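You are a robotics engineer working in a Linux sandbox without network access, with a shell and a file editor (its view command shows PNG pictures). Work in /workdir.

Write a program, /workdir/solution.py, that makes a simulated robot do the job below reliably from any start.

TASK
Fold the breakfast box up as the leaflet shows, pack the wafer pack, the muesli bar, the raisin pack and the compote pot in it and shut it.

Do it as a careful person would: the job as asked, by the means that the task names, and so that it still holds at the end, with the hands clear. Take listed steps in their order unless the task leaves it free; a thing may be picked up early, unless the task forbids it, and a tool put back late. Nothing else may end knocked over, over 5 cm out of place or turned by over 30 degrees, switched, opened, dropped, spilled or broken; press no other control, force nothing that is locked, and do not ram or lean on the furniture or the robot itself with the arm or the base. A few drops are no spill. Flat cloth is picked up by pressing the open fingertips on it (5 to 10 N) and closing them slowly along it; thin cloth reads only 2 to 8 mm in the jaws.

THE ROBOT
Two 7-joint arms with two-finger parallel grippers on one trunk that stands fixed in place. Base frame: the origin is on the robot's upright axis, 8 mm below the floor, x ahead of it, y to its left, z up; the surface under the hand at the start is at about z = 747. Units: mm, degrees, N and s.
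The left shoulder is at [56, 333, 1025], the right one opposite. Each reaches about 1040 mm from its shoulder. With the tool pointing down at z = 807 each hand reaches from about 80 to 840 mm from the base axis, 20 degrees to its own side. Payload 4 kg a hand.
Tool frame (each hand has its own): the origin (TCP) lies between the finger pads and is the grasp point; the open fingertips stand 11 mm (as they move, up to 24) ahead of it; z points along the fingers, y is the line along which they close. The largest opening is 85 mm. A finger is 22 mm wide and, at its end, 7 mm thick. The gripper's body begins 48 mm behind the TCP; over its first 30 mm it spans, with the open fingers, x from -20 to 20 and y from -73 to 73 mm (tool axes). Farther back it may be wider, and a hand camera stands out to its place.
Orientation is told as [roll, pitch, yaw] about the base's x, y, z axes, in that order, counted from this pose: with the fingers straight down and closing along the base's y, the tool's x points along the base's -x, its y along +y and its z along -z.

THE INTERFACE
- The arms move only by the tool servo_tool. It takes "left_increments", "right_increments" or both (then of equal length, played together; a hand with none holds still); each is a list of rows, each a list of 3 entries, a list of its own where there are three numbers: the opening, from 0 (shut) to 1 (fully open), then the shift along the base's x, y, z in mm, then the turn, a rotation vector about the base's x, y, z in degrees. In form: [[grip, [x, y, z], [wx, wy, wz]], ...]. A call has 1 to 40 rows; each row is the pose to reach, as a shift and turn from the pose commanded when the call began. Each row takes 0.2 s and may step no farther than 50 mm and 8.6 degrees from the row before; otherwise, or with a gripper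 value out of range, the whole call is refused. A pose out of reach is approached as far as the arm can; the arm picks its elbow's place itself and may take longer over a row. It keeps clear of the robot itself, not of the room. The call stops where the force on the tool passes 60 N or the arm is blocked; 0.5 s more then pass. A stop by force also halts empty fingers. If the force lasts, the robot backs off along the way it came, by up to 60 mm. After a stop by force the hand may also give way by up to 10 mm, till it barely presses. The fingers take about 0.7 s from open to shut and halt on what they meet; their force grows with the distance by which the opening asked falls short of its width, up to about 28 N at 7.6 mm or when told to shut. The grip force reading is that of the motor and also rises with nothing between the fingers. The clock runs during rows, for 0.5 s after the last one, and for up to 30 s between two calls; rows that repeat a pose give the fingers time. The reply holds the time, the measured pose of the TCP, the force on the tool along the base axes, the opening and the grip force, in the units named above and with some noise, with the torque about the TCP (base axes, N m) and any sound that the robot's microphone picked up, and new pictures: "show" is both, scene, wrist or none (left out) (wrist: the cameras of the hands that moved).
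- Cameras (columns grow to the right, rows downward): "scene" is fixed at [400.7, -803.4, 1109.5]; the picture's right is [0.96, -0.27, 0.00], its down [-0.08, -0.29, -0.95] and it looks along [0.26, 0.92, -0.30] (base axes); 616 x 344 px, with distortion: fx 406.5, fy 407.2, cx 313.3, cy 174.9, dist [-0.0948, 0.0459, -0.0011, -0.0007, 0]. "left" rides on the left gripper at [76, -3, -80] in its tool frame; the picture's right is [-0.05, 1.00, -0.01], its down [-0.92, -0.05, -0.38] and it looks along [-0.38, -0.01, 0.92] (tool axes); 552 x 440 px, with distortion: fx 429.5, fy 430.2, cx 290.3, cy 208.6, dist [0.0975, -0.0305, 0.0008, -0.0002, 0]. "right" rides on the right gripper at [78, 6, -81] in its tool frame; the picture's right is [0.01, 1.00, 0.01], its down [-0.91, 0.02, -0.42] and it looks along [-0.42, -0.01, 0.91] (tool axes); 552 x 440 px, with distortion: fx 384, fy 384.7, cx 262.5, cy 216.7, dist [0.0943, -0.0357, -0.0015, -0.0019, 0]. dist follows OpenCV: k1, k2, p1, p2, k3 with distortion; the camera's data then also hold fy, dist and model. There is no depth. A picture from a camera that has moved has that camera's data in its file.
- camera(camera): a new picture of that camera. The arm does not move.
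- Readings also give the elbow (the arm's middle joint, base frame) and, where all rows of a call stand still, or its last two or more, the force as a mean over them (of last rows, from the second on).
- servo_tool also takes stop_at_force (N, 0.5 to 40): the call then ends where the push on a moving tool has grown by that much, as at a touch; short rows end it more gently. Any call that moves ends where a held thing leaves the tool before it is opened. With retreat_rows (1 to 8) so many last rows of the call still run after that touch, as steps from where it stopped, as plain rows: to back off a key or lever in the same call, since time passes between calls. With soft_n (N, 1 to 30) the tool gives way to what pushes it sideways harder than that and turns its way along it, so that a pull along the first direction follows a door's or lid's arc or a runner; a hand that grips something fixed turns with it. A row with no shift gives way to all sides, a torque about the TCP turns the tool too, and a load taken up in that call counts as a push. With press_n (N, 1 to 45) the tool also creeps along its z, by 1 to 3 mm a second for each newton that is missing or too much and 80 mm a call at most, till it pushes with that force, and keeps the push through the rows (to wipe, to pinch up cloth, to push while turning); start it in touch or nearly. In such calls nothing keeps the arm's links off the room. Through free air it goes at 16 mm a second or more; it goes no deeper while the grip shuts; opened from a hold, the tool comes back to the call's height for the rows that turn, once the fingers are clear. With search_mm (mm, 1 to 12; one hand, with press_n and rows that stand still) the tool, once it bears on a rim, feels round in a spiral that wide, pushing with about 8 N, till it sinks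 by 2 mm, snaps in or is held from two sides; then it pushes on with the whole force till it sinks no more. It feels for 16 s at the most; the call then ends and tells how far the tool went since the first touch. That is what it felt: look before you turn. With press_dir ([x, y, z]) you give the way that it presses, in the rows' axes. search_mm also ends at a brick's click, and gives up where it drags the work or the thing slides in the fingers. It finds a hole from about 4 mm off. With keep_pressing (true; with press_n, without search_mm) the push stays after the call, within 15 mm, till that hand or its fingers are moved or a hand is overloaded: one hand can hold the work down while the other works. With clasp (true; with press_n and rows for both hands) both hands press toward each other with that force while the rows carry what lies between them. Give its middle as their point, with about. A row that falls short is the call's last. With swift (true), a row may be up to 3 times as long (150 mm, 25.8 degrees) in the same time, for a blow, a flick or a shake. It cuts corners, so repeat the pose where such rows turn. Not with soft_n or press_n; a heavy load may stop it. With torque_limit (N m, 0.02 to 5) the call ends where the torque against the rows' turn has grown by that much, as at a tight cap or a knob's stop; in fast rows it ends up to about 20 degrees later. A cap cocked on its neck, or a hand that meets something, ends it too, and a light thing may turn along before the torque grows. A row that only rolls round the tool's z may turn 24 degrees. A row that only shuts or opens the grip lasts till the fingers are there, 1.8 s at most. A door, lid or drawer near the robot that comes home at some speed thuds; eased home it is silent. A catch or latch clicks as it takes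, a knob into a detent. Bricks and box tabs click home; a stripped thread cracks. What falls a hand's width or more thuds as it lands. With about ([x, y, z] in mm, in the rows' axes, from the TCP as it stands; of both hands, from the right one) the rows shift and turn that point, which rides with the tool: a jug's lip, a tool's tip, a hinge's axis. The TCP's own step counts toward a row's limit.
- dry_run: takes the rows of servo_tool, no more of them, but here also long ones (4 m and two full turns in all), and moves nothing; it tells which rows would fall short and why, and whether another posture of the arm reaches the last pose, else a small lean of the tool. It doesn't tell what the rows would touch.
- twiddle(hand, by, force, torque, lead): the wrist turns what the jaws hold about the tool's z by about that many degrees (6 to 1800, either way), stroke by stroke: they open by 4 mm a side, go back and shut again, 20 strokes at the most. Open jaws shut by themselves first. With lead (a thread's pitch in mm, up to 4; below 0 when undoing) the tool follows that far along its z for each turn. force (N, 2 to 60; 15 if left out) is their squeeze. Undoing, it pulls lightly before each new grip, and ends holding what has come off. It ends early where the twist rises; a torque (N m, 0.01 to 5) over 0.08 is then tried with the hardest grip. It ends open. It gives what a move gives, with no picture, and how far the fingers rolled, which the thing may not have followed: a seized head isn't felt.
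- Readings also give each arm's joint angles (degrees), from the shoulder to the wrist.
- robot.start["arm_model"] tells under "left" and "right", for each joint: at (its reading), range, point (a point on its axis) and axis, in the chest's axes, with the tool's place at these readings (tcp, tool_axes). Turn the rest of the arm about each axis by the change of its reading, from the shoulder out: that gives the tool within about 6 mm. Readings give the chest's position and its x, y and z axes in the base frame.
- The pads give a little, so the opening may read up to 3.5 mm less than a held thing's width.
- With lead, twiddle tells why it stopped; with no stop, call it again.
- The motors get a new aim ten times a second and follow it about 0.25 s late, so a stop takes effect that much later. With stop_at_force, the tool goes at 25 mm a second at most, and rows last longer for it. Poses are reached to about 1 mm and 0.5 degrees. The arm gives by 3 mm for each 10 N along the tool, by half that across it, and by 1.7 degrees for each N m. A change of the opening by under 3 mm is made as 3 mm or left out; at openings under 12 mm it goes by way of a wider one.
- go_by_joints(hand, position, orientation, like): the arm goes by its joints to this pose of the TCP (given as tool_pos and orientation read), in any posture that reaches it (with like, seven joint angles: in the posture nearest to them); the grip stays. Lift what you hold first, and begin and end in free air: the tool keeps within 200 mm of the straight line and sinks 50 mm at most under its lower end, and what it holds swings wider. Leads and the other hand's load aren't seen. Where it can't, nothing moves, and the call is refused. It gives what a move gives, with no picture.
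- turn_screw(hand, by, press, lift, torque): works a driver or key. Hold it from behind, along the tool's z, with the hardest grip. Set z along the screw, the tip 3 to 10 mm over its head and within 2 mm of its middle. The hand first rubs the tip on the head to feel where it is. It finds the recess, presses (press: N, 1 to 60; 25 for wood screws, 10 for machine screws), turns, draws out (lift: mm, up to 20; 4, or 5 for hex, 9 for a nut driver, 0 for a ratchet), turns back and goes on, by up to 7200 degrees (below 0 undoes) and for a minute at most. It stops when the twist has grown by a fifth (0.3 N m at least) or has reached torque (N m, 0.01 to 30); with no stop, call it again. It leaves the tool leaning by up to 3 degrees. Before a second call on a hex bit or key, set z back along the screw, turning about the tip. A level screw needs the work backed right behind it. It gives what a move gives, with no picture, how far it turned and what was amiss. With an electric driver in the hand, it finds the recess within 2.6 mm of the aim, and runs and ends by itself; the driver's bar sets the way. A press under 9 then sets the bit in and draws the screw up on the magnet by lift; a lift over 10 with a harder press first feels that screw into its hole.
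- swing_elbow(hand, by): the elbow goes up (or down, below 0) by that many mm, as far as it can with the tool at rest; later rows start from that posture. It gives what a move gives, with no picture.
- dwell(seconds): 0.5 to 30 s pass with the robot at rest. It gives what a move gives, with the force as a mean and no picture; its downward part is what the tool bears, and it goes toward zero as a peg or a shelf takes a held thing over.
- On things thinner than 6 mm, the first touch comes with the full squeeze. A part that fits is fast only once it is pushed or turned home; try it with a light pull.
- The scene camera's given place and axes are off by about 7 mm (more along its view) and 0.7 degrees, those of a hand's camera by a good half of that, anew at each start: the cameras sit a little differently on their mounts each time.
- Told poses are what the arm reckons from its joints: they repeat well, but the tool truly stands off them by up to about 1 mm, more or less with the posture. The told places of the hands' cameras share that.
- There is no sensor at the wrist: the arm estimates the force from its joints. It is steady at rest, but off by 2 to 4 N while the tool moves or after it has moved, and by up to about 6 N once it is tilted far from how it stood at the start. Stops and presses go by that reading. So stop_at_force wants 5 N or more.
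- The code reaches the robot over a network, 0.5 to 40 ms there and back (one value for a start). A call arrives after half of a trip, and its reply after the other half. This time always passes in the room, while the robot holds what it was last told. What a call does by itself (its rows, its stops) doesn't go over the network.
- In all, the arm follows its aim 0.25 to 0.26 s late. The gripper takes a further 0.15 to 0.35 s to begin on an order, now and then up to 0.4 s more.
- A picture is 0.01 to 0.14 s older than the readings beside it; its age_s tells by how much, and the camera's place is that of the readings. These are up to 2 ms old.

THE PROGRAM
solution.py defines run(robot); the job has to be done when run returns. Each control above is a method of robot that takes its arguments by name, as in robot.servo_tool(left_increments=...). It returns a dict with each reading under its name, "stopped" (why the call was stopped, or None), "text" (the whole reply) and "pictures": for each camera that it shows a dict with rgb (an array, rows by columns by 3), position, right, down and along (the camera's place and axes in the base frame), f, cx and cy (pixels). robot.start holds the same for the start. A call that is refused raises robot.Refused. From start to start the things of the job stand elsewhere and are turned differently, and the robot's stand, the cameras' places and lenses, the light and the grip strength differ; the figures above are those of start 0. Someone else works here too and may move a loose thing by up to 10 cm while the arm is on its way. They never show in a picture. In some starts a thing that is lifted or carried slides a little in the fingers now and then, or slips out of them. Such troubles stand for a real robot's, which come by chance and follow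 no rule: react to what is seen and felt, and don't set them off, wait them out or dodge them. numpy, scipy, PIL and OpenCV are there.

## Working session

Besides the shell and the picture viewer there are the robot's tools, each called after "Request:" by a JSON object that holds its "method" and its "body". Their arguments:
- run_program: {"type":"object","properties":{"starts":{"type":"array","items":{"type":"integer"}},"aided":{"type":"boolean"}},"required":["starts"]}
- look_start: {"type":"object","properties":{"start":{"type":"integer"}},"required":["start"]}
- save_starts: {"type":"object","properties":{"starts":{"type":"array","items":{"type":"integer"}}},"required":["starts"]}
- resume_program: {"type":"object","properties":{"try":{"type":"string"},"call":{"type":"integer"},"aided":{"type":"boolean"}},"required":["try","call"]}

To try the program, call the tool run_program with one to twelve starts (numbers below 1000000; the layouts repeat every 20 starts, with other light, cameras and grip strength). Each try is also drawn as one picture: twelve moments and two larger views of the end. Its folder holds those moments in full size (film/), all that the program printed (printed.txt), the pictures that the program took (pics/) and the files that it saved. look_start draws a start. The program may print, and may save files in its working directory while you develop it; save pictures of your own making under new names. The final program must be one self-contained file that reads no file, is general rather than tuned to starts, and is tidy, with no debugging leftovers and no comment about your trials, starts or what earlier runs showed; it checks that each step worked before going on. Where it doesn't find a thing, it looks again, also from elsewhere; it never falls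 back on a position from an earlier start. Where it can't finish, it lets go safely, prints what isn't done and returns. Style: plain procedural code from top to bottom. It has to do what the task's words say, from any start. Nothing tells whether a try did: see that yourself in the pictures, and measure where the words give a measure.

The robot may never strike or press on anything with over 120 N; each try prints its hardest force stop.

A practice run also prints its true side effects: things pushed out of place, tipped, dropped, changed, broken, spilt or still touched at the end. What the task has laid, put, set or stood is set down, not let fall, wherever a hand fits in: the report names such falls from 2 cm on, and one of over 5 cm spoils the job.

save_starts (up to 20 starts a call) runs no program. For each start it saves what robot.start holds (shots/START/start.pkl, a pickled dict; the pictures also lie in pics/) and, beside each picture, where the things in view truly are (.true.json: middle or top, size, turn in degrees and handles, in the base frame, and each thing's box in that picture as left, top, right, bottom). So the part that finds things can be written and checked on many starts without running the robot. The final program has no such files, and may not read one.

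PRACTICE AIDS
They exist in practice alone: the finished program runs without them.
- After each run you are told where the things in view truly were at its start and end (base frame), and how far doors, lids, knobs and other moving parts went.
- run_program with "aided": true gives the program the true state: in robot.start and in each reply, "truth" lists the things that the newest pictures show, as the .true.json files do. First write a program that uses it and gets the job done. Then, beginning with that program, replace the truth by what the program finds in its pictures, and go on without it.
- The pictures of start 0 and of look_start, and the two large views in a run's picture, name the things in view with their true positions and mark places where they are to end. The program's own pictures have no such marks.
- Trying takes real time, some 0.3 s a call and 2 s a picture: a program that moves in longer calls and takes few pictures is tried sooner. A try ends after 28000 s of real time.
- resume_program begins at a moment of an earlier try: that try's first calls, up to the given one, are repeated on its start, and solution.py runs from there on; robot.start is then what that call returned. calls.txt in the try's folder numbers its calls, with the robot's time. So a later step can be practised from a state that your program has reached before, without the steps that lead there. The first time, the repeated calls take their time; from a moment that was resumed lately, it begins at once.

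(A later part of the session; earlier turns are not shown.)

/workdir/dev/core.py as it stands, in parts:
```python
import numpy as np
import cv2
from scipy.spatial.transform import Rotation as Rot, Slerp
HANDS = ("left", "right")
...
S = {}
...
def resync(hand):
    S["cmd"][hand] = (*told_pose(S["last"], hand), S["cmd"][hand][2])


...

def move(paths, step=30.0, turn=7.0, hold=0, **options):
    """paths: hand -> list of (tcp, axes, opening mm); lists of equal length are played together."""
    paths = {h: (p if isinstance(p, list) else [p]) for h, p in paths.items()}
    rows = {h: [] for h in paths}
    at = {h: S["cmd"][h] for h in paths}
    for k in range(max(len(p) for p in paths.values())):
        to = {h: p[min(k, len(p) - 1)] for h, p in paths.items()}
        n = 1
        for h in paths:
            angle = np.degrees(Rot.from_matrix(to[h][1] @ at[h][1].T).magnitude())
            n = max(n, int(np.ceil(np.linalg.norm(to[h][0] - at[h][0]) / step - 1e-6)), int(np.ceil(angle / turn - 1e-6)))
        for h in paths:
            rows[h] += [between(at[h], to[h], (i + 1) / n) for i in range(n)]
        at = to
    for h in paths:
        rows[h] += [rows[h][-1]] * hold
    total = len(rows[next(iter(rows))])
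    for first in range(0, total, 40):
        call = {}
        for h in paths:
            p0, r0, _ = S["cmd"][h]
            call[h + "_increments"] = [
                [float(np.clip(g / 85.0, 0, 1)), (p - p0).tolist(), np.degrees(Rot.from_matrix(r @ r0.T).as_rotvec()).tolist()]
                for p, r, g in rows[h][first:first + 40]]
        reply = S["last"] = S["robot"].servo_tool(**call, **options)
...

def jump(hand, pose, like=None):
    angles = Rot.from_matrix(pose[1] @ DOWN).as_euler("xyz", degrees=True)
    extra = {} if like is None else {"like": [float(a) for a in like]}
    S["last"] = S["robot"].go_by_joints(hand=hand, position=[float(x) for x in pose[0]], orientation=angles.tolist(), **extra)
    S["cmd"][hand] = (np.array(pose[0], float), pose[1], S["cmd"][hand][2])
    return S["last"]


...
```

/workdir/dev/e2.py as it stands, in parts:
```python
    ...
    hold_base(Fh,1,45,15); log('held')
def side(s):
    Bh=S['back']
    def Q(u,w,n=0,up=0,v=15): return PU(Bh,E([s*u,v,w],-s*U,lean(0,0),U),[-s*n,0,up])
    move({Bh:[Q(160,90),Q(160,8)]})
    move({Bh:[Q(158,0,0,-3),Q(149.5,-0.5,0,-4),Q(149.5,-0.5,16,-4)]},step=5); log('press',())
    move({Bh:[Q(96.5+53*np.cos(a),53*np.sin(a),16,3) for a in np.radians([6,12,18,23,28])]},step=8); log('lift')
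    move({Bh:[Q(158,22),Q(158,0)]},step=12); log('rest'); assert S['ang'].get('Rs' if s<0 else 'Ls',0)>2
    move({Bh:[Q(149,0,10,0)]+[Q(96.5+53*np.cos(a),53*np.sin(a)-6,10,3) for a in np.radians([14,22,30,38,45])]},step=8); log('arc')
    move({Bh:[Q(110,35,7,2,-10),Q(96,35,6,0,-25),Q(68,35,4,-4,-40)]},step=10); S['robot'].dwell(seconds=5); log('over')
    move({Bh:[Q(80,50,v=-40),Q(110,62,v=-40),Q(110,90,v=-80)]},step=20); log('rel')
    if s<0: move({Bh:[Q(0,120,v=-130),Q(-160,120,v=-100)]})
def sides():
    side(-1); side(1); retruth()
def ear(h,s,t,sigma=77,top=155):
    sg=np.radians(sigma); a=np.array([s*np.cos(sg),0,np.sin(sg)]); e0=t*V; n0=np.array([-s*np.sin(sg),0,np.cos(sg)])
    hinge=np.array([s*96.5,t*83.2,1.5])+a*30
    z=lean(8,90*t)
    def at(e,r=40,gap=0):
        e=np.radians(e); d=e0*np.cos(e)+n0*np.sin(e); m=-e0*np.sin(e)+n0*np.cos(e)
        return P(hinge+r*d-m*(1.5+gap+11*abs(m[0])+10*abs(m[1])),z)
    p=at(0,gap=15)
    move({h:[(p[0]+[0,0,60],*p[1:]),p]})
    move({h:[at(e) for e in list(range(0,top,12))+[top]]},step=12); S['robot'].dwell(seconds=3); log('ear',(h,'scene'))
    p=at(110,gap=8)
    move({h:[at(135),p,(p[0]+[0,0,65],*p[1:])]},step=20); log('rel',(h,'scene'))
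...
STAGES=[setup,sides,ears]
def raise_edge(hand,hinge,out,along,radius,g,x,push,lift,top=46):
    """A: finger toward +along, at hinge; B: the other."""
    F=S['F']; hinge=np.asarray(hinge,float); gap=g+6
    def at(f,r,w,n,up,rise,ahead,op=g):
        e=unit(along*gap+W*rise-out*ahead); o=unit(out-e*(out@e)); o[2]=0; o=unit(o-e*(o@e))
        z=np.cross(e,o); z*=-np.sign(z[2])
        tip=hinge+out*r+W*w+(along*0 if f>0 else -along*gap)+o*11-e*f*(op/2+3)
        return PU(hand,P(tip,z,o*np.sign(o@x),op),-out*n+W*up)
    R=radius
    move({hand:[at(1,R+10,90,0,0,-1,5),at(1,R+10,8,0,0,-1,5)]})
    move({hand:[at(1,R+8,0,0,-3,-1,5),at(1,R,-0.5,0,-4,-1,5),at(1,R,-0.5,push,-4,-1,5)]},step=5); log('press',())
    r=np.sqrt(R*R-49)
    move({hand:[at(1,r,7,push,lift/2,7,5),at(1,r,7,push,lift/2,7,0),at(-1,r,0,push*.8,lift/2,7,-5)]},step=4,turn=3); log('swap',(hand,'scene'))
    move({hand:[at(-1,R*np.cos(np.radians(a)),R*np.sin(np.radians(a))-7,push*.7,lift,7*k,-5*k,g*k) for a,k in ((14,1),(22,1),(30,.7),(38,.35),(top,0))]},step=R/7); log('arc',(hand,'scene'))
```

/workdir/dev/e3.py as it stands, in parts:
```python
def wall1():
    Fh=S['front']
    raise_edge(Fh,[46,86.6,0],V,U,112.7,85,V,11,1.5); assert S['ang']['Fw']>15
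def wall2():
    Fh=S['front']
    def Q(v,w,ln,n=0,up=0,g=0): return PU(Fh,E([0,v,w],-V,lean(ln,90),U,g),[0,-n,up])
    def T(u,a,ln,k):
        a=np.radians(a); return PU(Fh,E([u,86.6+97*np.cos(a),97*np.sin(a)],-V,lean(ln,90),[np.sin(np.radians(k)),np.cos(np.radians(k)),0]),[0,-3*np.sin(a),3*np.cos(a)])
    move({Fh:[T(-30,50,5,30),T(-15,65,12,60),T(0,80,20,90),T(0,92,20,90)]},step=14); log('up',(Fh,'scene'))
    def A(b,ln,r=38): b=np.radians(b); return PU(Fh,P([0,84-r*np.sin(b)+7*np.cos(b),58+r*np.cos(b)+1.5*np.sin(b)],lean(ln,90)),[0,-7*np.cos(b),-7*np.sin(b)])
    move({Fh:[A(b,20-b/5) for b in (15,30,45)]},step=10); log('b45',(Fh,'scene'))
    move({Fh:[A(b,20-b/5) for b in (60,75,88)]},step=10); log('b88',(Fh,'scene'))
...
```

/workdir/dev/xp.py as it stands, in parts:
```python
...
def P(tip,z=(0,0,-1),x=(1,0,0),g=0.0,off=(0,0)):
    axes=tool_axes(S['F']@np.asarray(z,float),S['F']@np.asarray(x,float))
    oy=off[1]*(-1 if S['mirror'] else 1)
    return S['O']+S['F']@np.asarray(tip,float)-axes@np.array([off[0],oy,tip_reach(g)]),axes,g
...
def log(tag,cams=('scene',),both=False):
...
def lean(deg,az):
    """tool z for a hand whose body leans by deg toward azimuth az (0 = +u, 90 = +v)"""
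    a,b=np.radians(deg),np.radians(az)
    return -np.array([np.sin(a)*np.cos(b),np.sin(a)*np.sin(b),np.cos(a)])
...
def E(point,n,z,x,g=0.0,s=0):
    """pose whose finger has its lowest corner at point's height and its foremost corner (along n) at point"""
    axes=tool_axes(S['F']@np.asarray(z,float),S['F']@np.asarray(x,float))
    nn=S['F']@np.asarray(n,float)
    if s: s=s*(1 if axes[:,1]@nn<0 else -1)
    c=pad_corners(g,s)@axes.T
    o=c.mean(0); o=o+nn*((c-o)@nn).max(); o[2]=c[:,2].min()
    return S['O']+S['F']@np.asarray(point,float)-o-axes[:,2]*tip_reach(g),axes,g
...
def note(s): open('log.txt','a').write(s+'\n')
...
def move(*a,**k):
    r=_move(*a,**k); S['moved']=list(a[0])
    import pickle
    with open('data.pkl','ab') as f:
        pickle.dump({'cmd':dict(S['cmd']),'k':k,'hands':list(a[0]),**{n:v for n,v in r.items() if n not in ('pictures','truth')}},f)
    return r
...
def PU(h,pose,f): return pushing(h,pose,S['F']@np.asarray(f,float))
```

```bash
cd /workdir && python3 - <<'E'
s=open('dev/core.py').read()
a=s.index("    total = len(rows"); b=s.index("def jump")
s=s[:a]+'''    while any(rows.values()):
        call, before = {}, dict(S["cmd"])
        for h in rows:
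            p0, r0, _ = before[h]
            call[h + "_increments"] = [
                [float(np.clip(g / 85.0, 0, 1)), (p - p0).tolist(), np.degrees(Rot.from_matrix(r @ r0.T).as_rotvec()).tolist()]
                for p, r, g in rows[h][:40]]
        reply = S["last"] = S["robot"].servo_tool(**call, **options)
        if not reply["stopped"]:
            S["cmd"].update({h: rows[h][:40][-1] for h in rows})
            rows = {h: rows[h][40:] for h in rows}
            continue
        row = re.search(r"row (\\d+)", reply["stopped"])
        done = int(row.group(1)) - 1 if row else 0
        S["cmd"].update({h: rows[h][min(done, len(rows[h]) - 1)] for h in rows})
        for h in HANDS:
            resync(h)
        if "left the tool" not in reply["stopped"] or carrying:
            break
        left = len(rows[next(iter(rows))]) - done
        rows = {h: [rows[h][done]] + rows[h][done:] if h in rows else [before[h]] * (left + 1) for h in HANDS}
    return reply


'''+s[b:]
s=s.replace("hold=0, **options","hold=0, carrying=False, **options").replace("import numpy as np\n","import re\n\nimport numpy as np\n")
open('dev/core.py','w').write(s)
s=open('dev/e3.py').read()
s=s.replace("raise_edge(Fh,[46,86.6,0],V,U,112.7,85,V,11,1.5)","raise_edge(Fh,[21,86.6,0],V,U,109.7,36,V,12,1.5)").replace("T(-30,50,5,30),T(-15,65","T(-15,50,5,30),T(-8,65").replace("log('up',(Fh,'scene'))\n    def A","log('up',(Fh,'scene')); assert S['ang']['Fw']>60\n    def A")
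open('dev/e3.py','w').write(s)
E
./B e2 e3 -r 018 ears
```

```text
try 018_start11 call 78
```

Request:
{"method": "resume_program", "body": {"try": "018_start11", "call": 78, "aided": true}}

```text
start 11: the program ran to its end; ended at 167 s after 49 calls; force stops 0; side effects: bb box is still touched; bb box inner is still touched; picture: runs/022_start11/film.png
truly, at the start (base frame, mm): breakfast box middle [405.0, -5.0, 742.0], turned 174.0 degrees; wafer pack middle [370.0, 458.0, 752.0], turned -25.0 degrees; breakfast box inside top [405.0, -6.0, 743.0], turned 174.0 degrees; muesli bar middle [555.0, 366.0, 750.0], turned 61.0 degrees; raisin pack middle [431.0, -482.0, 750.0], turned 74.0 degrees; compote pot middle [517.0, -421.0, 753.0], turned 38.0 degrees; breakfast box left lid wing middle [494.0, -239.0, 742.0], turned to 0.0 degrees (shut 90.0, open 0.0); breakfast box left back ear middle [516.0, -129.0, 742.0], turned to 0.0 degrees (shut 90.0, open 0.0); breakfast box inner wall middle [422.0, 167.0, 742.0], turned to -0.0 degrees (shut 90.0, open 0.0); breakfast box wall top middle [419.0, 138.0, 742.0], turned to -0.0 degrees (shut 90.0, open 0.0); breakfast box left front ear middle [539.0, 95.0, 742.0], turned to -0.0 degrees (shut 90.0, open 0.0); breakfast box front wall middle [416.0, 108.0, 742.0], turned to -0.0 degrees (shut 90.0, open 0.0); breakfast box lid middle [383.0, -225.0, 742.0], turned to 0.0 degrees (shut 90.0, open 0.0); breakfast box back wall middle [394.0, -117.0, 742.0], turned to -0.0 degrees (shut 90.0, open 0.0); breakfast box left side middle [527.0, -17.0, 742.0], turned to 0.0 degrees (shut 90.0, open 0.0); breakfast box lid flap middle [372.0, -328.0, 742.0], turned to 0.0 degrees (shut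 90.0, open 0.0)
truly, at the end (base frame, mm): breakfast box middle [402.0, -10.0, 742.0], turned 174.0 degrees; wafer pack middle [370.0, 458.0, 752.0], turned -25.0 degrees; breakfast box inside top [402.0, -11.0, 743.0], turned 174.0 degrees; muesli bar middle [555.0, 366.0, 750.0], turned 61.0 degrees; breakfast box inner wall middle [410.0, 69.0, 818.0], turned to 2.4 degrees (shut 90.0, open 0.0); breakfast box wall top middle [412.0, 88.0, 796.0], turned to 54.7 degrees (shut 90.0, open 0.0); breakfast box back wall middle [391.0, -122.0, 742.0], turned to 0.0 degrees (shut 90.0, open 0.0); breakfast box right back ear middle [320.0, -88.0, 774.0], turned to 83.9 degrees (shut 90.0, open 0.0); breakfast box left back ear middle [467.0, -103.0, 774.0], turned to 82.9 degrees (shut 90.0, open 0.0); breakfast box front wall middle [411.0, 84.0, 768.0], turned to 74.8 degrees (shut 90.0, open 0.0); breakfast box left front ear middle [484.0, 68.0, 774.0], turned to 85.5 degrees (shut 90.0, open 0.0); breakfast box right front ear middle [337.0, 83.0, 774.0], turned to 85.3 degrees (shut 90.0, open 0.0); breakfast box right side middle [300.0, 0.0, 768.0], turned to 77.1 degrees (shut 90.0, open 0.0); breakfast box left side middle [504.0, -19.0, 768.0], turned to 78.0 degrees (shut 90.0, open 0.0); breakfast box lid middle [381.0, -230.0, 742.0], turned to -0.0 degrees (shut 90.0, open 0.0); breakfast box right lid wing middle [269.0, -222.0, 742.0], turned to 0.0 degrees (shut 90.0, open 0.0)
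truly, parts that move: breakfast box left lid wing turns from 90 (shut) to 0 (open) degrees: 0 at the start, 0 to 0 on the way, 0 at the end; breakfast box left back ear turns from 90 (shut) to 0 (open) degrees: 0 at the start, 0 to 83.1 on the way, 82.9 at the end; breakfast box inner wall turns from 90 (shut) to 0 (open) degrees: -0 at the start, -0 to 13.8 on the way, 2.4 at the end; breakfast box wall top turns from 90 (shut) to 0 (open) degrees: -0 at the start, -0 to 81.1 on the way, 54.7 at the end; breakfast box left front ear turns from 90 (shut) to 0 (open) degrees: -0 at the start, -0 to 127.7 on the way, 85.5 at the end; breakfast box front wall turns from 90 (shut) to 0 (open) degrees: -0 at the start, -0 to 98.1 on the way, 74.8 at the end; breakfast box lid turns from 90 (shut) to 0 (open) degrees: 0 at the start, 0 to 0 on the way, -0 at the end; breakfast box back wall turns from 90 (shut) to 0 (open) degrees: -0 at the start, -0 to 0.8 on the way, 0 at the end
```

```bash
cd /workdir && ./L
```

```text
press t=130 l[0.9, 210.1, -0.0] F[2.5, 11.0, 3.3] o35.9
swap t=132 l[-1.7, 209.0, 3.8] F[3.7, 7.2, 1.0] o35.9 Rs=71 Ls=71 Rfe=83 Lfe=83 Rbe=84 Lbe=83 Fw=2 Top=2 In=2 box[0.1, -1.0, 1.5] 0
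arc t=134 l[-18.4, 170.5, 72.9] F[3.4, 1.8, 0.6] o0.0 Fw=36 Top=12 In=11 box[0.1, -1.0, 1.5] 0
== wall1 call 87 t=135.4
up t=141 l[0.3, 88.0, 102.3] F[1.2, 1.3, 4.0] o0.0 Rfe=86 Lfe=86 Fw=80 Top=10 In=9 box[-0.3, -7.1, 1.5] 1
b45 t=142 l[-0.1, 59.2, 86.0] F[2.2, 0.9, 2.5] o0.0 Rfe=109 Lfe=109 Fw=96 Top=17 In=11 box[-0.3, -7.1, 1.5] 1
b88 t=144 l[0.2, 44.1, 65.3] F[0.4, -1.1, 16.3] o0.0 Rs=74 Ls=73 Rfe=126 Lfe=126 Fw=98 Top=51 In=14 box[-0.3, -7.1, 1.5] 1
== wall2 call 98 t=144.9
open t=147 l[0.3, 65.1, 62.5] F[1.2, -3.0, 11.7] o47.7 Rfe=128 Lfe=128 Top=55 box[-0.3, -7.1, 1.5] 1
down t=149 l[1.2, 69.3, 35.3] F[4.1, 1.0, 6.2] o48.5 Rs=79 Ls=79 Rfe=103 Lfe=102 Fw=82 Top=73 In=7 box[-0.4, -6.1, 1.5] 1
down t=150 l[1.7, 69.4, 29.8] F[1.2, -0.5, 15.4] o48.8 Rfe=100 Lfe=99 Fw=79 In=12 box[-0.4, -6.1, 1.5] 1
shut28 t=152 l[1.7, 71.0, 31.0] F[1.0, -2.0, 11.1] o47.4 Rs=81 Ls=81 Rfe=101 Top=74 box[-0.4, -6.1, 1.5] 1
shut20 t=154 l[1.4, 74.5, 32.8] F[0.4, -3.7, 10.3] o45.5 Rfe=100 Top=76 box[-0.4, -6.1, 1.5] 1
shut13 t=155 l[1.7, 76.5, 34.2] F[1.2, -4.1, 13.0] o44.4 Rs=82 Fw=78 Top=77 box[-0.4, -6.1, 1.5] 1
shut0 t=161 l[1.3, 78.4, 33.7] F[1.1, -2.2, 11.7] o44.4 Ls=83 Rfe=99 Lfe=98 Fw=76 Top=80 box[-0.4, -6.1, 1.5] 1
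open t=163 l[1.4, 79.3, 33.4] F[0.4, -3.6, 11.3] o44.4 Rfe=98 Lfe=96 box[-0.4, -6.1, 1.5] 1
up t=166 l[-0.6, 82.4, 89.5] F[0.8, -1.3, 1.6] o29.6 Rs=77 Ls=78 Rfe=85 Lfe=86 Top=55 In=2 box[-0.2, -8.1, 1.5] 0
== wall3 call 127 t=166.9
```

```bash
cd /workdir && cat > dev/e3.py <<'E'
def wall1():
    Fh=S['front']
    raise_edge(Fh,[21,86.6,0],V,U,109.7,36,V,12,1.5,top=48,shut=False); assert S['ang']['Fw']>15
    move({Fh:[E([0,86.6+100*np.cos(a),100*np.sin(a)],-V,lean(0,0),V,36) for a in np.radians([54,64])]},step=15,hold=3); log('64',(Fh,'scene'))
    move({Fh:E([0,205,85],-V,lean(0,0),V,36)}); log('rest',(Fh,'scene'))
def K(v,w,ln,g,f=(0,0,0),k=1):
    """k=1: outer finger's inner face at (v,w); 0: middle"""
    sg=1 if P([0,0,0])[1][:,1]@S['F'][:,1]>0 else -1
    return PU(S['front'],P([0,v,w],lean(ln,90),U,g,off=(0,k*sg*g/2)),f)
def wall2():
    Fh=S['front']; C=(Fh,'scene')
    move({Fh:[K(210,80,40,50),K(204,22,40,50)]})
    move({Fh:[K(170,24,40,50),K(140,45,40,50),K(140,45,40,28),K(141,44,40,6)]},step=15,hold=1); log('fork',C)
    move({Fh:[K(140,35,0,6,k=0),K(139,21,-35,6,(0,0,-5),k=0)]},step=15); S['robot'].dwell(seconds=3); log('bent',C)
    move({Fh:[K(146,28,15,6,k=0),K(150,30,25,45,k=0),K(155,12,45,85)]},step=15); log('rest',C)
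def wall3():
    Fh=S['front']; C=(Fh,'scene')
    def A(a,ln,g): a=np.radians(a); return K(86.6+47*np.cos(a)+1.5*np.sin(a),1.5+47*np.sin(a),ln,g,(0,-5*np.sin(a),5*np.cos(a)))
    move({Fh:[A(10,45,85),A(30,52,85),A(50,60,85),A(70,66,85),A(88,66,85)]},step=12); log('raised',C)
    move({Fh:A(88,66,46)},hold=1); log('g46',C)
    move({Fh:[K(89,48,40,45,(0,-2,-3)),K(89,48,15,41,(0,0,-8))]},turn=5); log('lean15',C)
    move({Fh:[K(89,46,0,40,(0,0,-8))]},turn=5); log('lean0',C)
    for w,g in ((35,33),(28,22),(27,14),(27,0)):
        move({Fh:K(88.5,w,0,g,(0,0,-g/6)) if g else K(83.2,27,0,0,k=0)},step=4,hold=1); log(f'shut{g}',C)
    move({Fh:P([0,83.2,26],g=16)},hold=3); log('open',C)
STAGES=[setup,sides,ears,wall1,wall2,wall3]
E
sed -i 's/lift,top=46):/lift,top=46,shut=True):/; s/7\*k,-5\*k,g\*k)/7*k,-5*k,g*k if shut else g)/' dev/e2.py
./B e2 e3 -r 018 ears
```

```text
try 018_start11 call 78
```

Request:
{"method": "resume_program", "body": {"try": "018_start11", "call": 78, "aided": true}}

```text
start 11: the program ran to its end; ended at 177 s after 55 calls; force stops 0; side effects: bb box is still touched; bb box front is still touched; bb box roll is still touched; bb box inner is still touched; picture: runs/023_start11/film.png
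truly, at the start (base frame, mm): breakfast box middle [405.0, -5.0, 742.0], turned 174.0 degrees; wafer pack middle [370.0, 458.0, 752.0], turned -25.0 degrees; breakfast box inside top [405.0, -6.0, 743.0], turned 174.0 degrees; muesli bar middle [555.0, 366.0, 750.0], turned 61.0 degrees; raisin pack middle [431.0, -482.0, 750.0], turned 74.0 degrees; compote pot middle [517.0, -421.0, 753.0], turned 38.0 degrees; breakfast box left lid wing middle [494.0, -239.0, 742.0], turned to 0.0 degrees (shut 90.0, open 0.0); breakfast box left back ear middle [516.0, -129.0, 742.0], turned to 0.0 degrees (shut 90.0, open 0.0); breakfast box inner wall middle [422.0, 167.0, 742.0], turned to -0.0 degrees (shut 90.0, open 0.0); breakfast box wall top middle [419.0, 138.0, 742.0], turned to -0.0 degrees (shut 90.0, open 0.0); breakfast box left front ear middle [539.0, 95.0, 742.0], turned to -0.0 degrees (shut 90.0, open 0.0); breakfast box front wall middle [416.0, 108.0, 742.0], turned to -0.0 degrees (shut 90.0, open 0.0); breakfast box lid middle [383.0, -225.0, 742.0], turned to 0.0 degrees (shut 90.0, open 0.0); breakfast box back wall middle [394.0, -117.0, 742.0], turned to -0.0 degrees (shut 90.0, open 0.0); breakfast box left side middle [527.0, -17.0, 742.0], turned to 0.0 degrees (shut 90.0, open 0.0); breakfast box lid flap middle [372.0, -328.0, 742.0], turned to 0.0 degrees (shut 90.0, open 0.0)
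truly, at the end (base frame, mm): breakfast box middle [403.0, -3.0, 742.0], turned 174.0 degrees; wafer pack middle [370.0, 458.0, 752.0], turned -25.0 degrees; breakfast box inside top [403.0, -5.0, 743.0], turned 174.0 degrees; muesli bar middle [555.0, 366.0, 750.0], turned 61.0 degrees; breakfast box wall top middle [412.0, 89.0, 798.0], turned to 4.6 degrees (shut 90.0, open 0.0); breakfast box inner wall middle [409.0, 63.0, 801.0], turned to 91.2 degrees (shut 90.0, open 0.0); breakfast box front wall middle [412.0, 86.0, 768.0], turned to 84.0 degrees (shut 90.0, open 0.0); breakfast box back wall middle [392.0, -116.0, 742.0], turned to 0.0 degrees (shut 90.0, open 0.0); breakfast box left front ear middle [484.0, 73.0, 774.0], turned to 89.1 degrees (shut 90.0, open 0.0); breakfast box right front ear middle [338.0, 87.0, 774.0], turned to 89.3 degrees (shut 90.0, open 0.0); breakfast box right back ear middle [322.0, -82.0, 774.0], turned to 84.2 degrees (shut 90.0, open 0.0); breakfast box left back ear middle [468.0, -96.0, 774.0], turned to 83.1 degrees (shut 90.0, open 0.0); breakfast box right side middle [302.0, 7.0, 768.0], turned to 78.2 degrees (shut 90.0, open 0.0); breakfast box left side middle [504.0, -13.0, 768.0], turned to 78.2 degrees (shut 90.0, open 0.0); breakfast box lid middle [381.0, -223.0, 742.0], turned to -0.0 degrees (shut 90.0, open 0.0); breakfast box right lid wing middle [269.0, -216.0, 742.0], turned to 0.0 degrees (shut 90.0, open 0.0)
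truly, parts that move: breakfast box left lid wing turns from 90 (shut) to 0 (open) degrees: 0 at the start, 0 to 0 on the way, 0 at the end; breakfast box left back ear turns from 90 (shut) to 0 (open) degrees: 0 at the start, 0 to 83.1 on the way, 83.1 at the end; breakfast box inner wall turns from 90 (shut) to 0 (open) degrees: -0 at the start, -0 to 93.5 on the way, 91.2 at the end; breakfast box wall top turns from 90 (shut) to 0 (open) degrees: -0 at the start, -0 to 13.8 on the way, 4.6 at the end; breakfast box left front ear turns from 90 (shut) to 0 (open) degrees: -0 at the start, -0 to 106.5 on the way, 89.1 at the end; breakfast box front wall turns from 90 (shut) to 0 (open) degrees: -0 at the start, -0 to 94.7 on the way, 84 at the end; breakfast box lid turns from 90 (shut) to 0 (open) degrees: 0 at the start, 0 to 0 on the way, -0 at the end; breakfast box back wall turns from 90 (shut) to 0 (open) degrees: -0 at the start, -0 to -0 on the way, 0 at the end
```

```bash
cd /workdir && ./L
```

```text
press t=130 l[0.9, 210.0, -0.0] F[2.5, 10.9, 2.9] o35.9
swap t=132 l[-1.7, 209.0, 3.2] F[3.2, 6.8, 1.1] o35.9 Rs=71 Ls=71 Rfe=83 Lfe=83 Rbe=84 Lbe=83 Fw=2 Top=2 In=2 box[0.1, -1.0, 1.5] 0
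arc t=134 l[-0.7, 167.3, 76.0] F[1.8, 2.6, 1.4] o35.9 Fw=39 Top=12 In=11 box[0.1, -1.0, 1.5] 0
64 t=136 l[-0.1, 141.9, 90.1] F[2.3, 1.3, -0.6] o35.9 Fw=57 Top=10 In=9 box[0.1, -1.0, 1.5] 0
rest t=138 l[-0.0, 216.3, 84.8] F[1.2, -2.0, 0.6] o35.9 Fw=24 Top=0 In=1 box[0.1, -1.0, 1.5] 0
== wall1 call 93 t=139.0
fork t=145 l[0.2, 139.2, 45.8] F[0.4, 0.8, 1.7] o5.5 Fw=40 Top=3 In=2 box[0.1, -1.0, 1.5] 0
bent t=148 l[0.3, 140.2, 21.0] F[2.7, 1.4, 3.4] o6.3 Fw=18 Top=12 In=94 box[0.1, -1.0, 1.5] 0
rest t=154 l[0.2, 124.5, 42.0] F[-0.1, 1.4, 2.3] o85.1 Fw=22 Top=0 In=47 box[0.1, -1.0, 1.5] 0
== wall2 call 105 t=155.5
raised t=158 l[0.1, 70.6, 89.0] F[-0.0, 4.8, 2.0] o85.1 Rfe=88 Lfe=88 Fw=87 In=50 box[0.1, -1.0, 1.5] 0
g46 t=160 l[-0.8, 78.8, 69.2] F[-1.5, 2.2, -0.1] o46.6 box[0.1, -1.0, 1.5] 0
lean15 t=163 l[0.0, 66.9, 61.1] F[-1.8, 1.2, 20.9] o43.7 Rs=74 Ls=74 Rfe=107 Lfe=106 Fw=95 Top=6 In=69 box[0.1, -1.0, 1.5] 0
lean0 t=164 l[1.4, 66.6, 50.7] F[3.2, -3.6, 12.0] o46.2 Rfe=104 Lfe=104 Fw=92 Top=5 In=76 box[0.1, -1.0, 1.5] 0
shut33 t=166 l[0.6, 72.8, 37.9] F[2.6, 0.7, 9.8] o40.0 Rfe=101 Lfe=101 box[0.1, -1.0, 1.5] 0
shut22 t=167 l[0.8, 74.6, 36.8] F[-2.5, -2.5, 17.8] o40.3 Rfe=98 Lfe=98 Fw=89 In=80 box[0.1, -1.0, 1.5] 0
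shut14 t=168 l[0.9, 77.4, 36.4] F[-2.0, -4.9, 16.6] o40.0 Rfe=94 Lfe=93 Fw=86 In=83 box[0.1, -1.0, 1.5] 0
shut0 t=169 l[0.9, 79.4, 36.2] F[-3.3, -4.2, 15.0] o40.0 Rs=76 Ls=76 Rfe=91 Lfe=90 Fw=84 In=85 box[0.1, -1.0, 1.5] 0
open t=176 l[0.8, 81.3, 34.3] F[-1.9, -1.2, 13.8] o35.5 Rs=78 Ls=78 Rfe=90 Lfe=89 In=91 box[0.1, -1.0, 1.5] 0
== wall3 call 133 t=176.7
```

```bash
cd /workdir && python3 - <<'E'
s=open('dev/e2.py').read()
a=s.index('def side(s)'); b=s.index('def sides')
s=s[:a]+'''def side(s):
    Bh=S['back']; C=('scene',Bh)
    def Q(u,w,n=0,up=0,v=-40,ln=10): return PU(Bh,E([s*u,v,w],-s*U,lean(ln,-90),U,36),[-s*n,0,up])
    raise_edge(Bh,[s*96.5,15,0],s*U,V,53,36,U,15,3)
    move({Bh:[Q(110,35,7,2,-15,3),Q(96,38,6,0,-25,6),Q(74,39,5,-3),Q(62,30,3,-4),Q(56.5,21,2,-5)]},step=10); S['robot'].dwell(seconds=5); log('over',C)
    move({Bh:[Q(62,30),Q(80,50),Q(110,62),Q(110,90,v=-80)]},step=20); log('rel',C); assert S['ang'].get('Rs' if s<0 else 'Ls',0)>60
    if s<0: move({Bh:[Q(0,120,v=-130),Q(-160,120,v=-100)]})
'''+s[b:]
s=s.replace("sigma=77,","sigma=88,").replace("p=at(0,gap=15)","p=at(-60,gap=8)").replace("list(range(0,top,12))","list(range(-45,top,15))").replace("[top]]},step=12)","[top]]},step=15)")
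open('dev/e2.py','w').write(s)
E
./B e2 e3 -r 017 setup
```

```text
try 017_start11 call 7
```

Request:
{"method": "resume_program", "body": {"try": "017_start11", "call": 7, "aided": true}}

```text
start 11: the program ran to its end; ended at 170 s after 130 calls; force stops 0; side effects: bb box is still touched; bb box front is still touched; bb box roll is still touched; bb box inner is still touched; picture: runs/024_start11/film.png
truly, at the start (base frame, mm): breakfast box middle [405.0, -5.0, 742.0], turned 174.0 degrees; wafer pack middle [370.0, 458.0, 752.0], turned -25.0 degrees; breakfast box inside top [405.0, -6.0, 743.0], turned 174.0 degrees; muesli bar middle [555.0, 366.0, 750.0], turned 61.0 degrees; raisin pack middle [431.0, -482.0, 750.0], turned 74.0 degrees; compote pot middle [517.0, -421.0, 753.0], turned 38.0 degrees; breakfast box left lid wing middle [494.0, -239.0, 742.0], turned to 0.0 degrees (shut 90.0, open 0.0); breakfast box left back ear middle [516.0, -129.0, 742.0], turned to 0.0 degrees (shut 90.0, open 0.0); breakfast box inner wall middle [422.0, 167.0, 742.0], turned to -0.0 degrees (shut 90.0, open 0.0); breakfast box wall top middle [419.0, 138.0, 742.0], turned to -0.0 degrees (shut 90.0, open 0.0); breakfast box left front ear middle [539.0, 95.0, 742.0], turned to -0.0 degrees (shut 90.0, open 0.0); breakfast box front wall middle [416.0, 108.0, 742.0], turned to -0.0 degrees (shut 90.0, open 0.0); breakfast box lid middle [383.0, -225.0, 742.0], turned to 0.0 degrees (shut 90.0, open 0.0); breakfast box back wall middle [394.0, -117.0, 742.0], turned to -0.0 degrees (shut 90.0, open 0.0); breakfast box left side middle [527.0, -17.0, 742.0], turned to 0.0 degrees (shut 90.0, open 0.0); breakfast box lid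 flap middle [372.0, -328.0, 742.0], turned to 0.0 degrees (shut 90.0, open 0.0)
truly, at the end (base frame, mm): breakfast box middle [403.0, -1.0, 742.0], turned 174.0 degrees; wafer pack middle [370.0, 458.0, 752.0], turned -25.0 degrees; breakfast box inside top [403.0, -2.0, 743.0], turned 174.0 degrees; muesli bar middle [555.0, 366.0, 750.0], turned 61.0 degrees; compote pot middle [517.0, -421.0, 753.0], turned 38.0 degrees; breakfast box inner wall middle [410.0, 70.0, 791.0], turned to 116.8 degrees (shut 90.0, open 0.0); breakfast box wall top middle [412.0, 94.0, 798.0], turned to 4.6 degrees (shut 90.0, open 0.0); breakfast box front wall middle [412.0, 89.0, 768.0], turned to 81.4 degrees (shut 90.0, open 0.0); breakfast box back wall middle [391.0, -113.0, 742.0], turned to 0.0 degrees (shut 90.0, open 0.0); breakfast box left front ear middle [479.0, 76.0, 769.0], turned to 88.8 degrees (shut 90.0, open 0.0); breakfast box right front ear middle [343.0, 89.0, 769.0], turned to 88.8 degrees (shut 90.0, open 0.0); breakfast box right back ear middle [326.0, -80.0, 769.0], turned to 84.0 degrees (shut 90.0, open 0.0); breakfast box left back ear middle [462.0, -94.0, 769.0], turned to 82.8 degrees (shut 90.0, open 0.0); breakfast box right side middle [306.0, 9.0, 768.0], turned to 87.9 degrees (shut 90.0, open 0.0); breakfast box left side middle [500.0, -10.0, 768.0], turned to 87.9 degrees (shut 90.0, open 0.0); breakfast box lid middle [381.0, -221.0, 742.0], turned to -0.0 degrees (shut 90.0, open 0.0)
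truly, parts that move: breakfast box left lid wing turns from 90 (shut) to 0 (open) degrees: 0 at the start, 0 to 0.1 on the way, 0.1 at the end; breakfast box left back ear turns from 90 (shut) to 0 (open) degrees: 0 at the start, -27.9 to 146.3 on the way, 82.8 at the end; breakfast box inner wall turns from 90 (shut) to 0 (open) degrees: -0 at the start, -0 to 116.8 on the way, 116.8 at the end; breakfast box wall top turns from 90 (shut) to 0 (open) degrees: -0 at the start, -8.2 to 13.1 on the way, 4.6 at the end; breakfast box left front ear turns from 90 (shut) to 0 (open) degrees: -0 at the start, -27.9 to 147.4 on the way, 88.8 at the end; breakfast box front wall turns from 90 (shut) to 0 (open) degrees: -0 at the start, -0 to 87.7 on the way, 81.4 at the end; breakfast box lid turns from 90 (shut) to 0 (open) degrees: 0 at the start, 0 to 0 on the way, -0 at the end; breakfast box back wall turns from 90 (shut) to 0 (open) degrees: -0 at the start, -0 to -0 on the way, 0 at the end
```

```bash
cd /workdir && ./L
```

```text
press t=28 r[-162.5, -5.7, -1.8] F[-13.5, -0.7, -0.2] o35.5
swap t=30 r[-161.4, -7.2, 3.2] F[-8.0, 0.6, -1.6] o35.5 Rs=10 box[0.0, 0.0, 1.5] 0
arc t=32 r[-142.1, -22.6, 32.5] F[-5.5, 0.5, 0.6] o0.0 Rs=50 box[0.0, 0.0, 1.5] 0
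over t=35 r[-71.7, -44.4, 26.4] F[-9.0, -5.2, 11.1] o38.9 Rs=147 Rfe=-28 Rbe=-28 box[0.0, 0.0, 1.5] 0
rel t=43 r[-121.3, -80.4, 94.2] F[-0.2, 1.0, -0.5] o35.9 Rs=85 Rfe=-12 Rbe=-12 box[0.0, 0.0, 1.5] 0
press t=50 r[162.6, -4.6, 0.1] F[14.9, 1.0, 4.6] o35.9
swap t=52 r[161.8, -7.3, 3.6] F[13.1, 0.6, -0.6] o35.5 Ls=8 box[0.0, 0.0, 1.5] 0
arc t=55 r[141.1, -22.4, 33.5] F[7.8, 0.5, 1.4] o0.0 Ls=52 box[0.0, 0.0, 1.5] 0
over t=58 r[72.1, -43.5, 28.8] F[7.8, -3.5, 9.8] o38.5 Ls=147 Lfe=-28 Lbe=-28 box[-1.0, -0.1, 1.5] 0
rel t=65 r[120.6, -80.3, 94.7] F[1.2, 0.7, -0.7] o36.3 Ls=85 Lfe=-12 Lbe=-12 box[-1.0, -0.1, 1.5] 0
== sides call 40 t=66.5
ear t=74 r[66.0, -53.6, 32.7] F[-1.1, 0.4, 0.3] o0.0 Ls=78 Lbe=146 box[-1.1, 0.9, 1.5] 0
rel t=80 r[51.7, -91.1, 98.4] F[0.2, 0.2, 0.2] o0.0 Lbe=83 box[-1.1, 0.9, 1.5] 0
ear t=88 r[-65.6, -53.3, 32.5] F[0.8, 0.6, 0.3] o0.0 Rs=79 Rbe=146 box[-0.1, 1.0, 1.5] 0
rel t=93 r[-52.8, -90.5, 98.0] F[-0.6, -0.2, -0.6] o0.0 Rbe=84 box[-0.1, 1.0, 1.5] 0
ear t=106 l[-67.1, 53.5, 32.6] F[2.3, -1.9, 0.6] o0.0 Rs=81 Rfe=146 box[0.0, 0.0, 1.5] 0
rel t=111 l[-52.1, 90.4, 98.4] F[1.0, -1.3, 0.2] o0.0 Rfe=83 box[0.0, 0.0, 1.5] 0
ear t=117 l[66.1, 53.5, 33.0] F[-0.7, -0.5, 1.0] o0.0 Lfe=147 box[0.0, 0.0, 1.5] 0
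rel t=123 l[51.8, 91.0, 98.7] F[1.0, -1.0, 0.0] o0.0 Lfe=83 box[0.0, 0.0, 1.5] 0
== ears call 82 t=124.1
press t=130 l[1.1, 210.0, 0.0] F[2.2, 11.7, 3.3] o36.3
swap t=132 l[-1.9, 208.9, 4.1] F[2.8, 6.9, 0.6] o35.9 Fw=3 Top=2 In=2 box[0.1, -1.0, 1.5] 0
arc t=134 l[-0.7, 167.5, 75.9] F[1.4, 3.7, 1.1] o36.3 Fw=39 Top=12 In=11 box[0.1, -1.0, 1.5] 0
64 t=136 l[-0.7, 141.8, 90.4] F[3.7, 2.4, 0.8] o36.3 Fw=57 Top=10 In=9 box[0.1, -1.0, 1.5] 0
rest t=137 l[-0.5, 215.9, 85.4] F[1.3, -2.5, 0.4] o36.3 Fw=24 Top=0 In=1 box[0.1, -1.0, 1.5] 0
== wall1 call 97 t=138.1
fork t=144 l[-0.5, 138.8, 46.5] F[0.4, -0.9, 1.7] o5.9 Fw=40 Top=3 In=2 box[0.1, -1.0, 1.5] 0
bent t=147 l[-0.5, 140.2, 21.4] F[1.5, 1.0, 4.1] o6.3 Fw=18 Top=12 In=94 box[0.1, -1.0, 1.5] 0
rest t=154 l[0.1, 124.5, 42.5] F[0.3, 1.9, 1.0] o85.1 Fw=20 Top=-0 In=45 box[0.1, -1.0, 1.5] 0
== wall2 call 109 t=154.6
raised t=157 l[-1.1, 70.3, 88.7] F[-0.4, 4.5, 1.8] o85.1 Rfe=89 Lfe=89 Fw=88 box[0.1, -1.0, 1.5] 0
g46 t=159 l[-1.4, 84.5, 71.7] F[-3.2, 9.3, 3.9] o62.5 Rfe=86 Lfe=86 Fw=74 Top=-8 In=56 box[0.1, -1.0, 1.5] 0
lean15 t=162 l[-1.2, 70.8, 50.4] F[3.4, 0.2, 1.1] o52.2 Lfe=92 Fw=78 Top=-2 In=102 box[0.1, -1.0, 1.5] 0
lean0 t=163 l[-1.1, 63.8, 46.9] F[4.5, -8.1, 4.0] o51.4 Rs=82 Ls=83 Rfe=98 Lfe=105 Fw=87 Top=0 box[0.1, -1.0, 1.5] 0
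shut33 t=164 l[-0.8, 64.7, 46.3] F[-0.7, -7.9, 21.7] o51.4 Rfe=96 Lfe=104 Top=2 box[0.1, -1.0, 1.5] 0
shut22 t=166 l[-0.7, 70.1, 34.1] F[2.0, -11.0, 8.4] o48.8 Rs=87 Ls=87 Rfe=89 Lfe=89 Fw=82 Top=5 In=114 box[0.1, -1.0, 1.5] 0
shut14 t=167 l[-0.7, 70.3, 33.8] F[2.6, -17.0, 7.2] o48.8 box[0.1, -1.0, 1.5] 0
shut0 t=168 l[-0.4, 71.1, 33.8] F[1.7, -18.2, 5.2] o48.8 box[0.0, 0.0, 1.5] 0
open t=169 l[-0.3, 71.4, 33.4] F[1.0, -17.1, 6.6] o48.8 In=116 box[0.0, 0.0, 1.5] 0
== wall3 call 137 t=170.5
```

```bash
cd /workdir && python3 - <<'E'
s=open('dev/e3.py').read()
s=s.replace("def wall1():\n    Fh=S['front']\n","""def wall1():
    Fh=S['front']
    for s in (1,-1):
        Q=lambda u,w,n=0:PU(Fh,E([s*u,55,w],-s*U,lean(10,90),U),[-s*n,0,0])
        move({Fh:[Q(120,95),Q(120,40),Q(97,40,4),Q(110,42),Q(110,95)]}); log('nudge',(Fh,'scene'))
        if s>0: move({Fh:P([0,110,100],lean(10,90))})
""")
s=s.replace("move({Fh:A(88,66,46)},hold=1)","move({Fh:[A(89,68,g) for g in range(82,45,-4)]},hold=1)").replace("K(139,21,-35,6,(0,0,-5),k=0)","K(138,17,-40,6,(0,0,-6),k=0)")
open('dev/e3.py','w').write(s)
E
./B e2 e3 -r 024 ears
```

```text
try 024_start11 call 82
```

Request:
{"method": "resume_program", "body": {"try": "024_start11", "call": 82, "aided": true}}

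```text
start 11: the program ran to its end; ended at 182 s after 63 calls; force stops 0; side effects: bb box is still touched; bb box front is still touched; bb box inner is still touched; picture: runs/025_start11/film.png
truly, at the start (base frame, mm): breakfast box middle [405.0, -5.0, 742.0], turned 174.0 degrees; wafer pack middle [370.0, 458.0, 752.0], turned -25.0 degrees; breakfast box inside top [405.0, -6.0, 743.0], turned 174.0 degrees; muesli bar middle [555.0, 366.0, 750.0], turned 61.0 degrees; raisin pack middle [431.0, -482.0, 750.0], turned 74.0 degrees; compote pot middle [517.0, -421.0, 753.0], turned 38.0 degrees; breakfast box left lid wing middle [494.0, -239.0, 742.0], turned to 0.0 degrees (shut 90.0, open 0.0); breakfast box left back ear middle [516.0, -129.0, 742.0], turned to 0.0 degrees (shut 90.0, open 0.0); breakfast box inner wall middle [422.0, 167.0, 742.0], turned to -0.0 degrees (shut 90.0, open 0.0); breakfast box wall top middle [419.0, 138.0, 742.0], turned to -0.0 degrees (shut 90.0, open 0.0); breakfast box left front ear middle [539.0, 95.0, 742.0], turned to -0.0 degrees (shut 90.0, open 0.0); breakfast box front wall middle [416.0, 108.0, 742.0], turned to -0.0 degrees (shut 90.0, open 0.0); breakfast box lid middle [383.0, -225.0, 742.0], turned to 0.0 degrees (shut 90.0, open 0.0); breakfast box back wall middle [394.0, -117.0, 742.0], turned to -0.0 degrees (shut 90.0, open 0.0); breakfast box left side middle [527.0, -17.0, 742.0], turned to 0.0 degrees (shut 90.0, open 0.0); breakfast box lid flap middle [372.0, -328.0, 742.0], turned to 0.0 degrees (shut 90.0, open 0.0)
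truly, at the end (base frame, mm): breakfast box middle [402.0, -1.0, 742.0], turned 174.0 degrees; wafer pack middle [370.0, 458.0, 752.0], turned -25.0 degrees; breakfast box inside top [402.0, -3.0, 743.0], turned 174.0 degrees; muesli bar middle [555.0, 366.0, 750.0], turned 61.0 degrees; breakfast box wall top middle [411.0, 83.0, 798.0], turned to 35.1 degrees (shut 90.0, open 0.0); breakfast box inner wall middle [410.0, 72.0, 776.0], turned to 124.5 degrees (shut 90.0, open 0.0); breakfast box front wall middle [411.0, 85.0, 768.0], turned to 90.3 degrees (shut 90.0, open 0.0); breakfast box back wall middle [391.0, -114.0, 742.0], turned to 0.0 degrees (shut 90.0, open 0.0); breakfast box left front ear middle [479.0, 75.0, 770.0], turned to 89.8 degrees (shut 90.0, open 0.0); breakfast box left back ear middle [463.0, -94.0, 770.0], turned to 82.8 degrees (shut 90.0, open 0.0); breakfast box right back ear middle [326.0, -80.0, 770.0], turned to 84.0 degrees (shut 90.0, open 0.0); breakfast box left side middle [500.0, -11.0, 768.0], turned to 87.0 degrees (shut 90.0, open 0.0); breakfast box right side middle [305.0, 8.0, 768.0], turned to 87.0 degrees (shut 90.0, open 0.0); breakfast box lid middle [381.0, -221.0, 742.0], turned to -0.0 degrees (shut 90.0, open 0.0); breakfast box right lid wing middle [269.0, -214.0, 742.0], turned to 0.1 degrees (shut 90.0, open 0.0); breakfast box lid flap middle [371.0, -324.0, 742.0], turned to 0.0 degrees (shut 90.0, open 0.0)
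truly, parts that move: breakfast box left lid wing turns from 90 (shut) to 0 (open) degrees: 0 at the start, 0 to 0.1 on the way, 0.1 at the end; breakfast box left back ear turns from 90 (shut) to 0 (open) degrees: 0 at the start, -27.9 to 146.3 on the way, 82.8 at the end; breakfast box inner wall turns from 90 (shut) to 0 (open) degrees: -0 at the start, -0 to 124.7 on the way, 124.5 at the end; breakfast box wall top turns from 90 (shut) to 0 (open) degrees: -0 at the start, -0.4 to 35.1 on the way, 35.1 at the end; breakfast box left front ear turns from 90 (shut) to 0 (open) degrees: -0 at the start, -27.9 to 147.4 on the way, 89.8 at the end; breakfast box front wall turns from 90 (shut) to 0 (open) degrees: -0 at the start, -0 to 90.3 on the way, 90.3 at the end; breakfast box lid turns from 90 (shut) to 0 (open) degrees: 0 at the start, 0 to 0 on the way, -0 at the end; breakfast box back wall turns from 90 (shut) to 0 (open) degrees: -0 at the start, -0 to -0 on the way, 0 at the end
```

```bash
cd /workdir && ./L
```

```text
nudge t=127 l[120.2, 55.1, 96.8] F[2.1, -1.0, -1.4] o0.0 Ls=85 box[0.0, 0.0, 1.5] 0
nudge t=132 l[-119.9, 54.7, 96.5] F[1.2, -2.0, 0.7] o0.0 Rs=86 box[0.0, 0.0, 1.5] 0
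press t=137 l[2.0, 209.9, -0.3] F[2.5, 12.2, 7.1] o36.3
swap t=139 l[-1.1, 209.3, 3.1] F[1.7, 8.0, 0.8] o35.9 Fw=2 Top=2 In=1 box[0.1, -1.0, 1.5] 0
arc t=141 l[-0.1, 168.1, 75.4] F[0.8, 3.3, 0.9] o36.3 Fw=38 Top=12 In=11 box[0.1, -1.0, 1.5] 0
64 t=143 l[0.1, 141.2, 89.9] F[2.6, -0.2, -0.9] o36.3 Rfe=84 Fw=58 Top=10 In=9 box[0.1, -1.0, 1.5] 0
rest t=144 l[0.1, 215.9, 84.8] F[3.1, -1.7, -0.2] o36.3 Rfe=83 Fw=25 Top=1 In=1 box[0.1, -1.0, 1.5] 0
== wall1 call 104 t=145.4
fork t=151 l[0.4, 138.9, 45.7] F[-0.2, 0.3, 0.9] o5.9 Fw=40 Top=2 In=2 box[0.1, -1.0, 1.5] 0
bent t=155 l[0.4, 140.5, 16.1] F[2.9, 2.3, 3.7] o6.7 Fw=12 Top=12 In=106 box[0.1, -1.0, 1.5] 0
rest t=162 l[0.5, 124.3, 41.7] F[0.3, 0.1, -0.2] o84.7 Fw=19 Top=-0 In=51 box[0.1, -1.0, 1.5] 0
== wall2 call 116 t=163.0
raised t=166 l[0.1, 70.9, 88.1] F[1.8, 6.2, 1.6] o85.1 Rs=83 Ls=83 Rfe=89 Lfe=89 Fw=87 In=48 box[0.1, -1.0, 1.5] 0
g46 t=168 l[-0.8, 77.6, 70.6] F[-1.7, 2.9, 2.8] o45.9 Fw=90 box[0.1, -1.0, 1.5] 0
lean15 t=172 l[-1.0, 69.8, 50.2] F[2.1, -0.2, 2.4] o40.3 Fw=87 Top=7 In=95 box[0.1, -1.0, 1.5] 0
lean0 t=173 l[-1.2, 69.4, 43.1] F[0.9, -1.5, 4.2] o40.3 Fw=88 Top=9 In=110 box[0.1, -1.0, 1.5] 0
shut33 t=176 l[-0.9, 70.9, 34.4] F[-0.0, -4.3, 5.5] o33.7 Fw=90 Top=12 In=119 box[-0.9, -1.1, 1.5] 0
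shut22 t=177 l[-0.8, 73.7, 32.3] F[-1.7, -6.6, 13.5] o28.1 Rs=85 Ls=85 Top=19 In=121 box[-0.9, -1.1, 1.5] 0
shut14 t=178 l[-0.4, 75.5, 31.3] F[-2.1, -10.0, 11.8] o24.1 Top=26 box[-1.0, -0.1, 1.5] 0
shut0 t=179 l[-0.4, 77.7, 30.8] F[-1.4, -10.6, 8.6] o19.2 Rs=86 Ls=86 Top=32 In=124 box[-1.0, -0.1, 1.5] 0
open t=181 l[0.7, 78.0, 27.0] F[1.0, -9.4, 1.4] o18.9 Top=34 box[-1.0, -0.1, 1.5] 0
== wall3 call 145 t=182.2
```

```bash
cd /workdir && cat > dev/e4.py <<'E'
def wall4():
    Fh=S['front']; C=(Fh,'scene')
    move({Fh:K(80,27,0,0,(0,0,-8),k=0)},hold=4); log('shut',C)
    for i in range(2): S['last']=S['robot'].dwell(seconds=5); log('wait',C)
    for i in range(2):
        move({Fh:K(88.5,27,0,28)},hold=2); log('open',C)
        move({Fh:K(88.5,16,0,28)},step=5); log('low',C)
        move({Fh:[K(88.5,15,0,20),K(88.5,14,0,14),K(83,13,0,0,k=0)]},step=2,hold=5); log('shut',C); note(str(S['last'][Fh+'_grip_force']))
    move({Fh:P([0,83.2,26],g=30)},hold=3); log('open',C)
STAGES+=[wall4]
E
./B e2 e3 e4 -r 025 wall3
```

```text
try 025_start11 call 145
```

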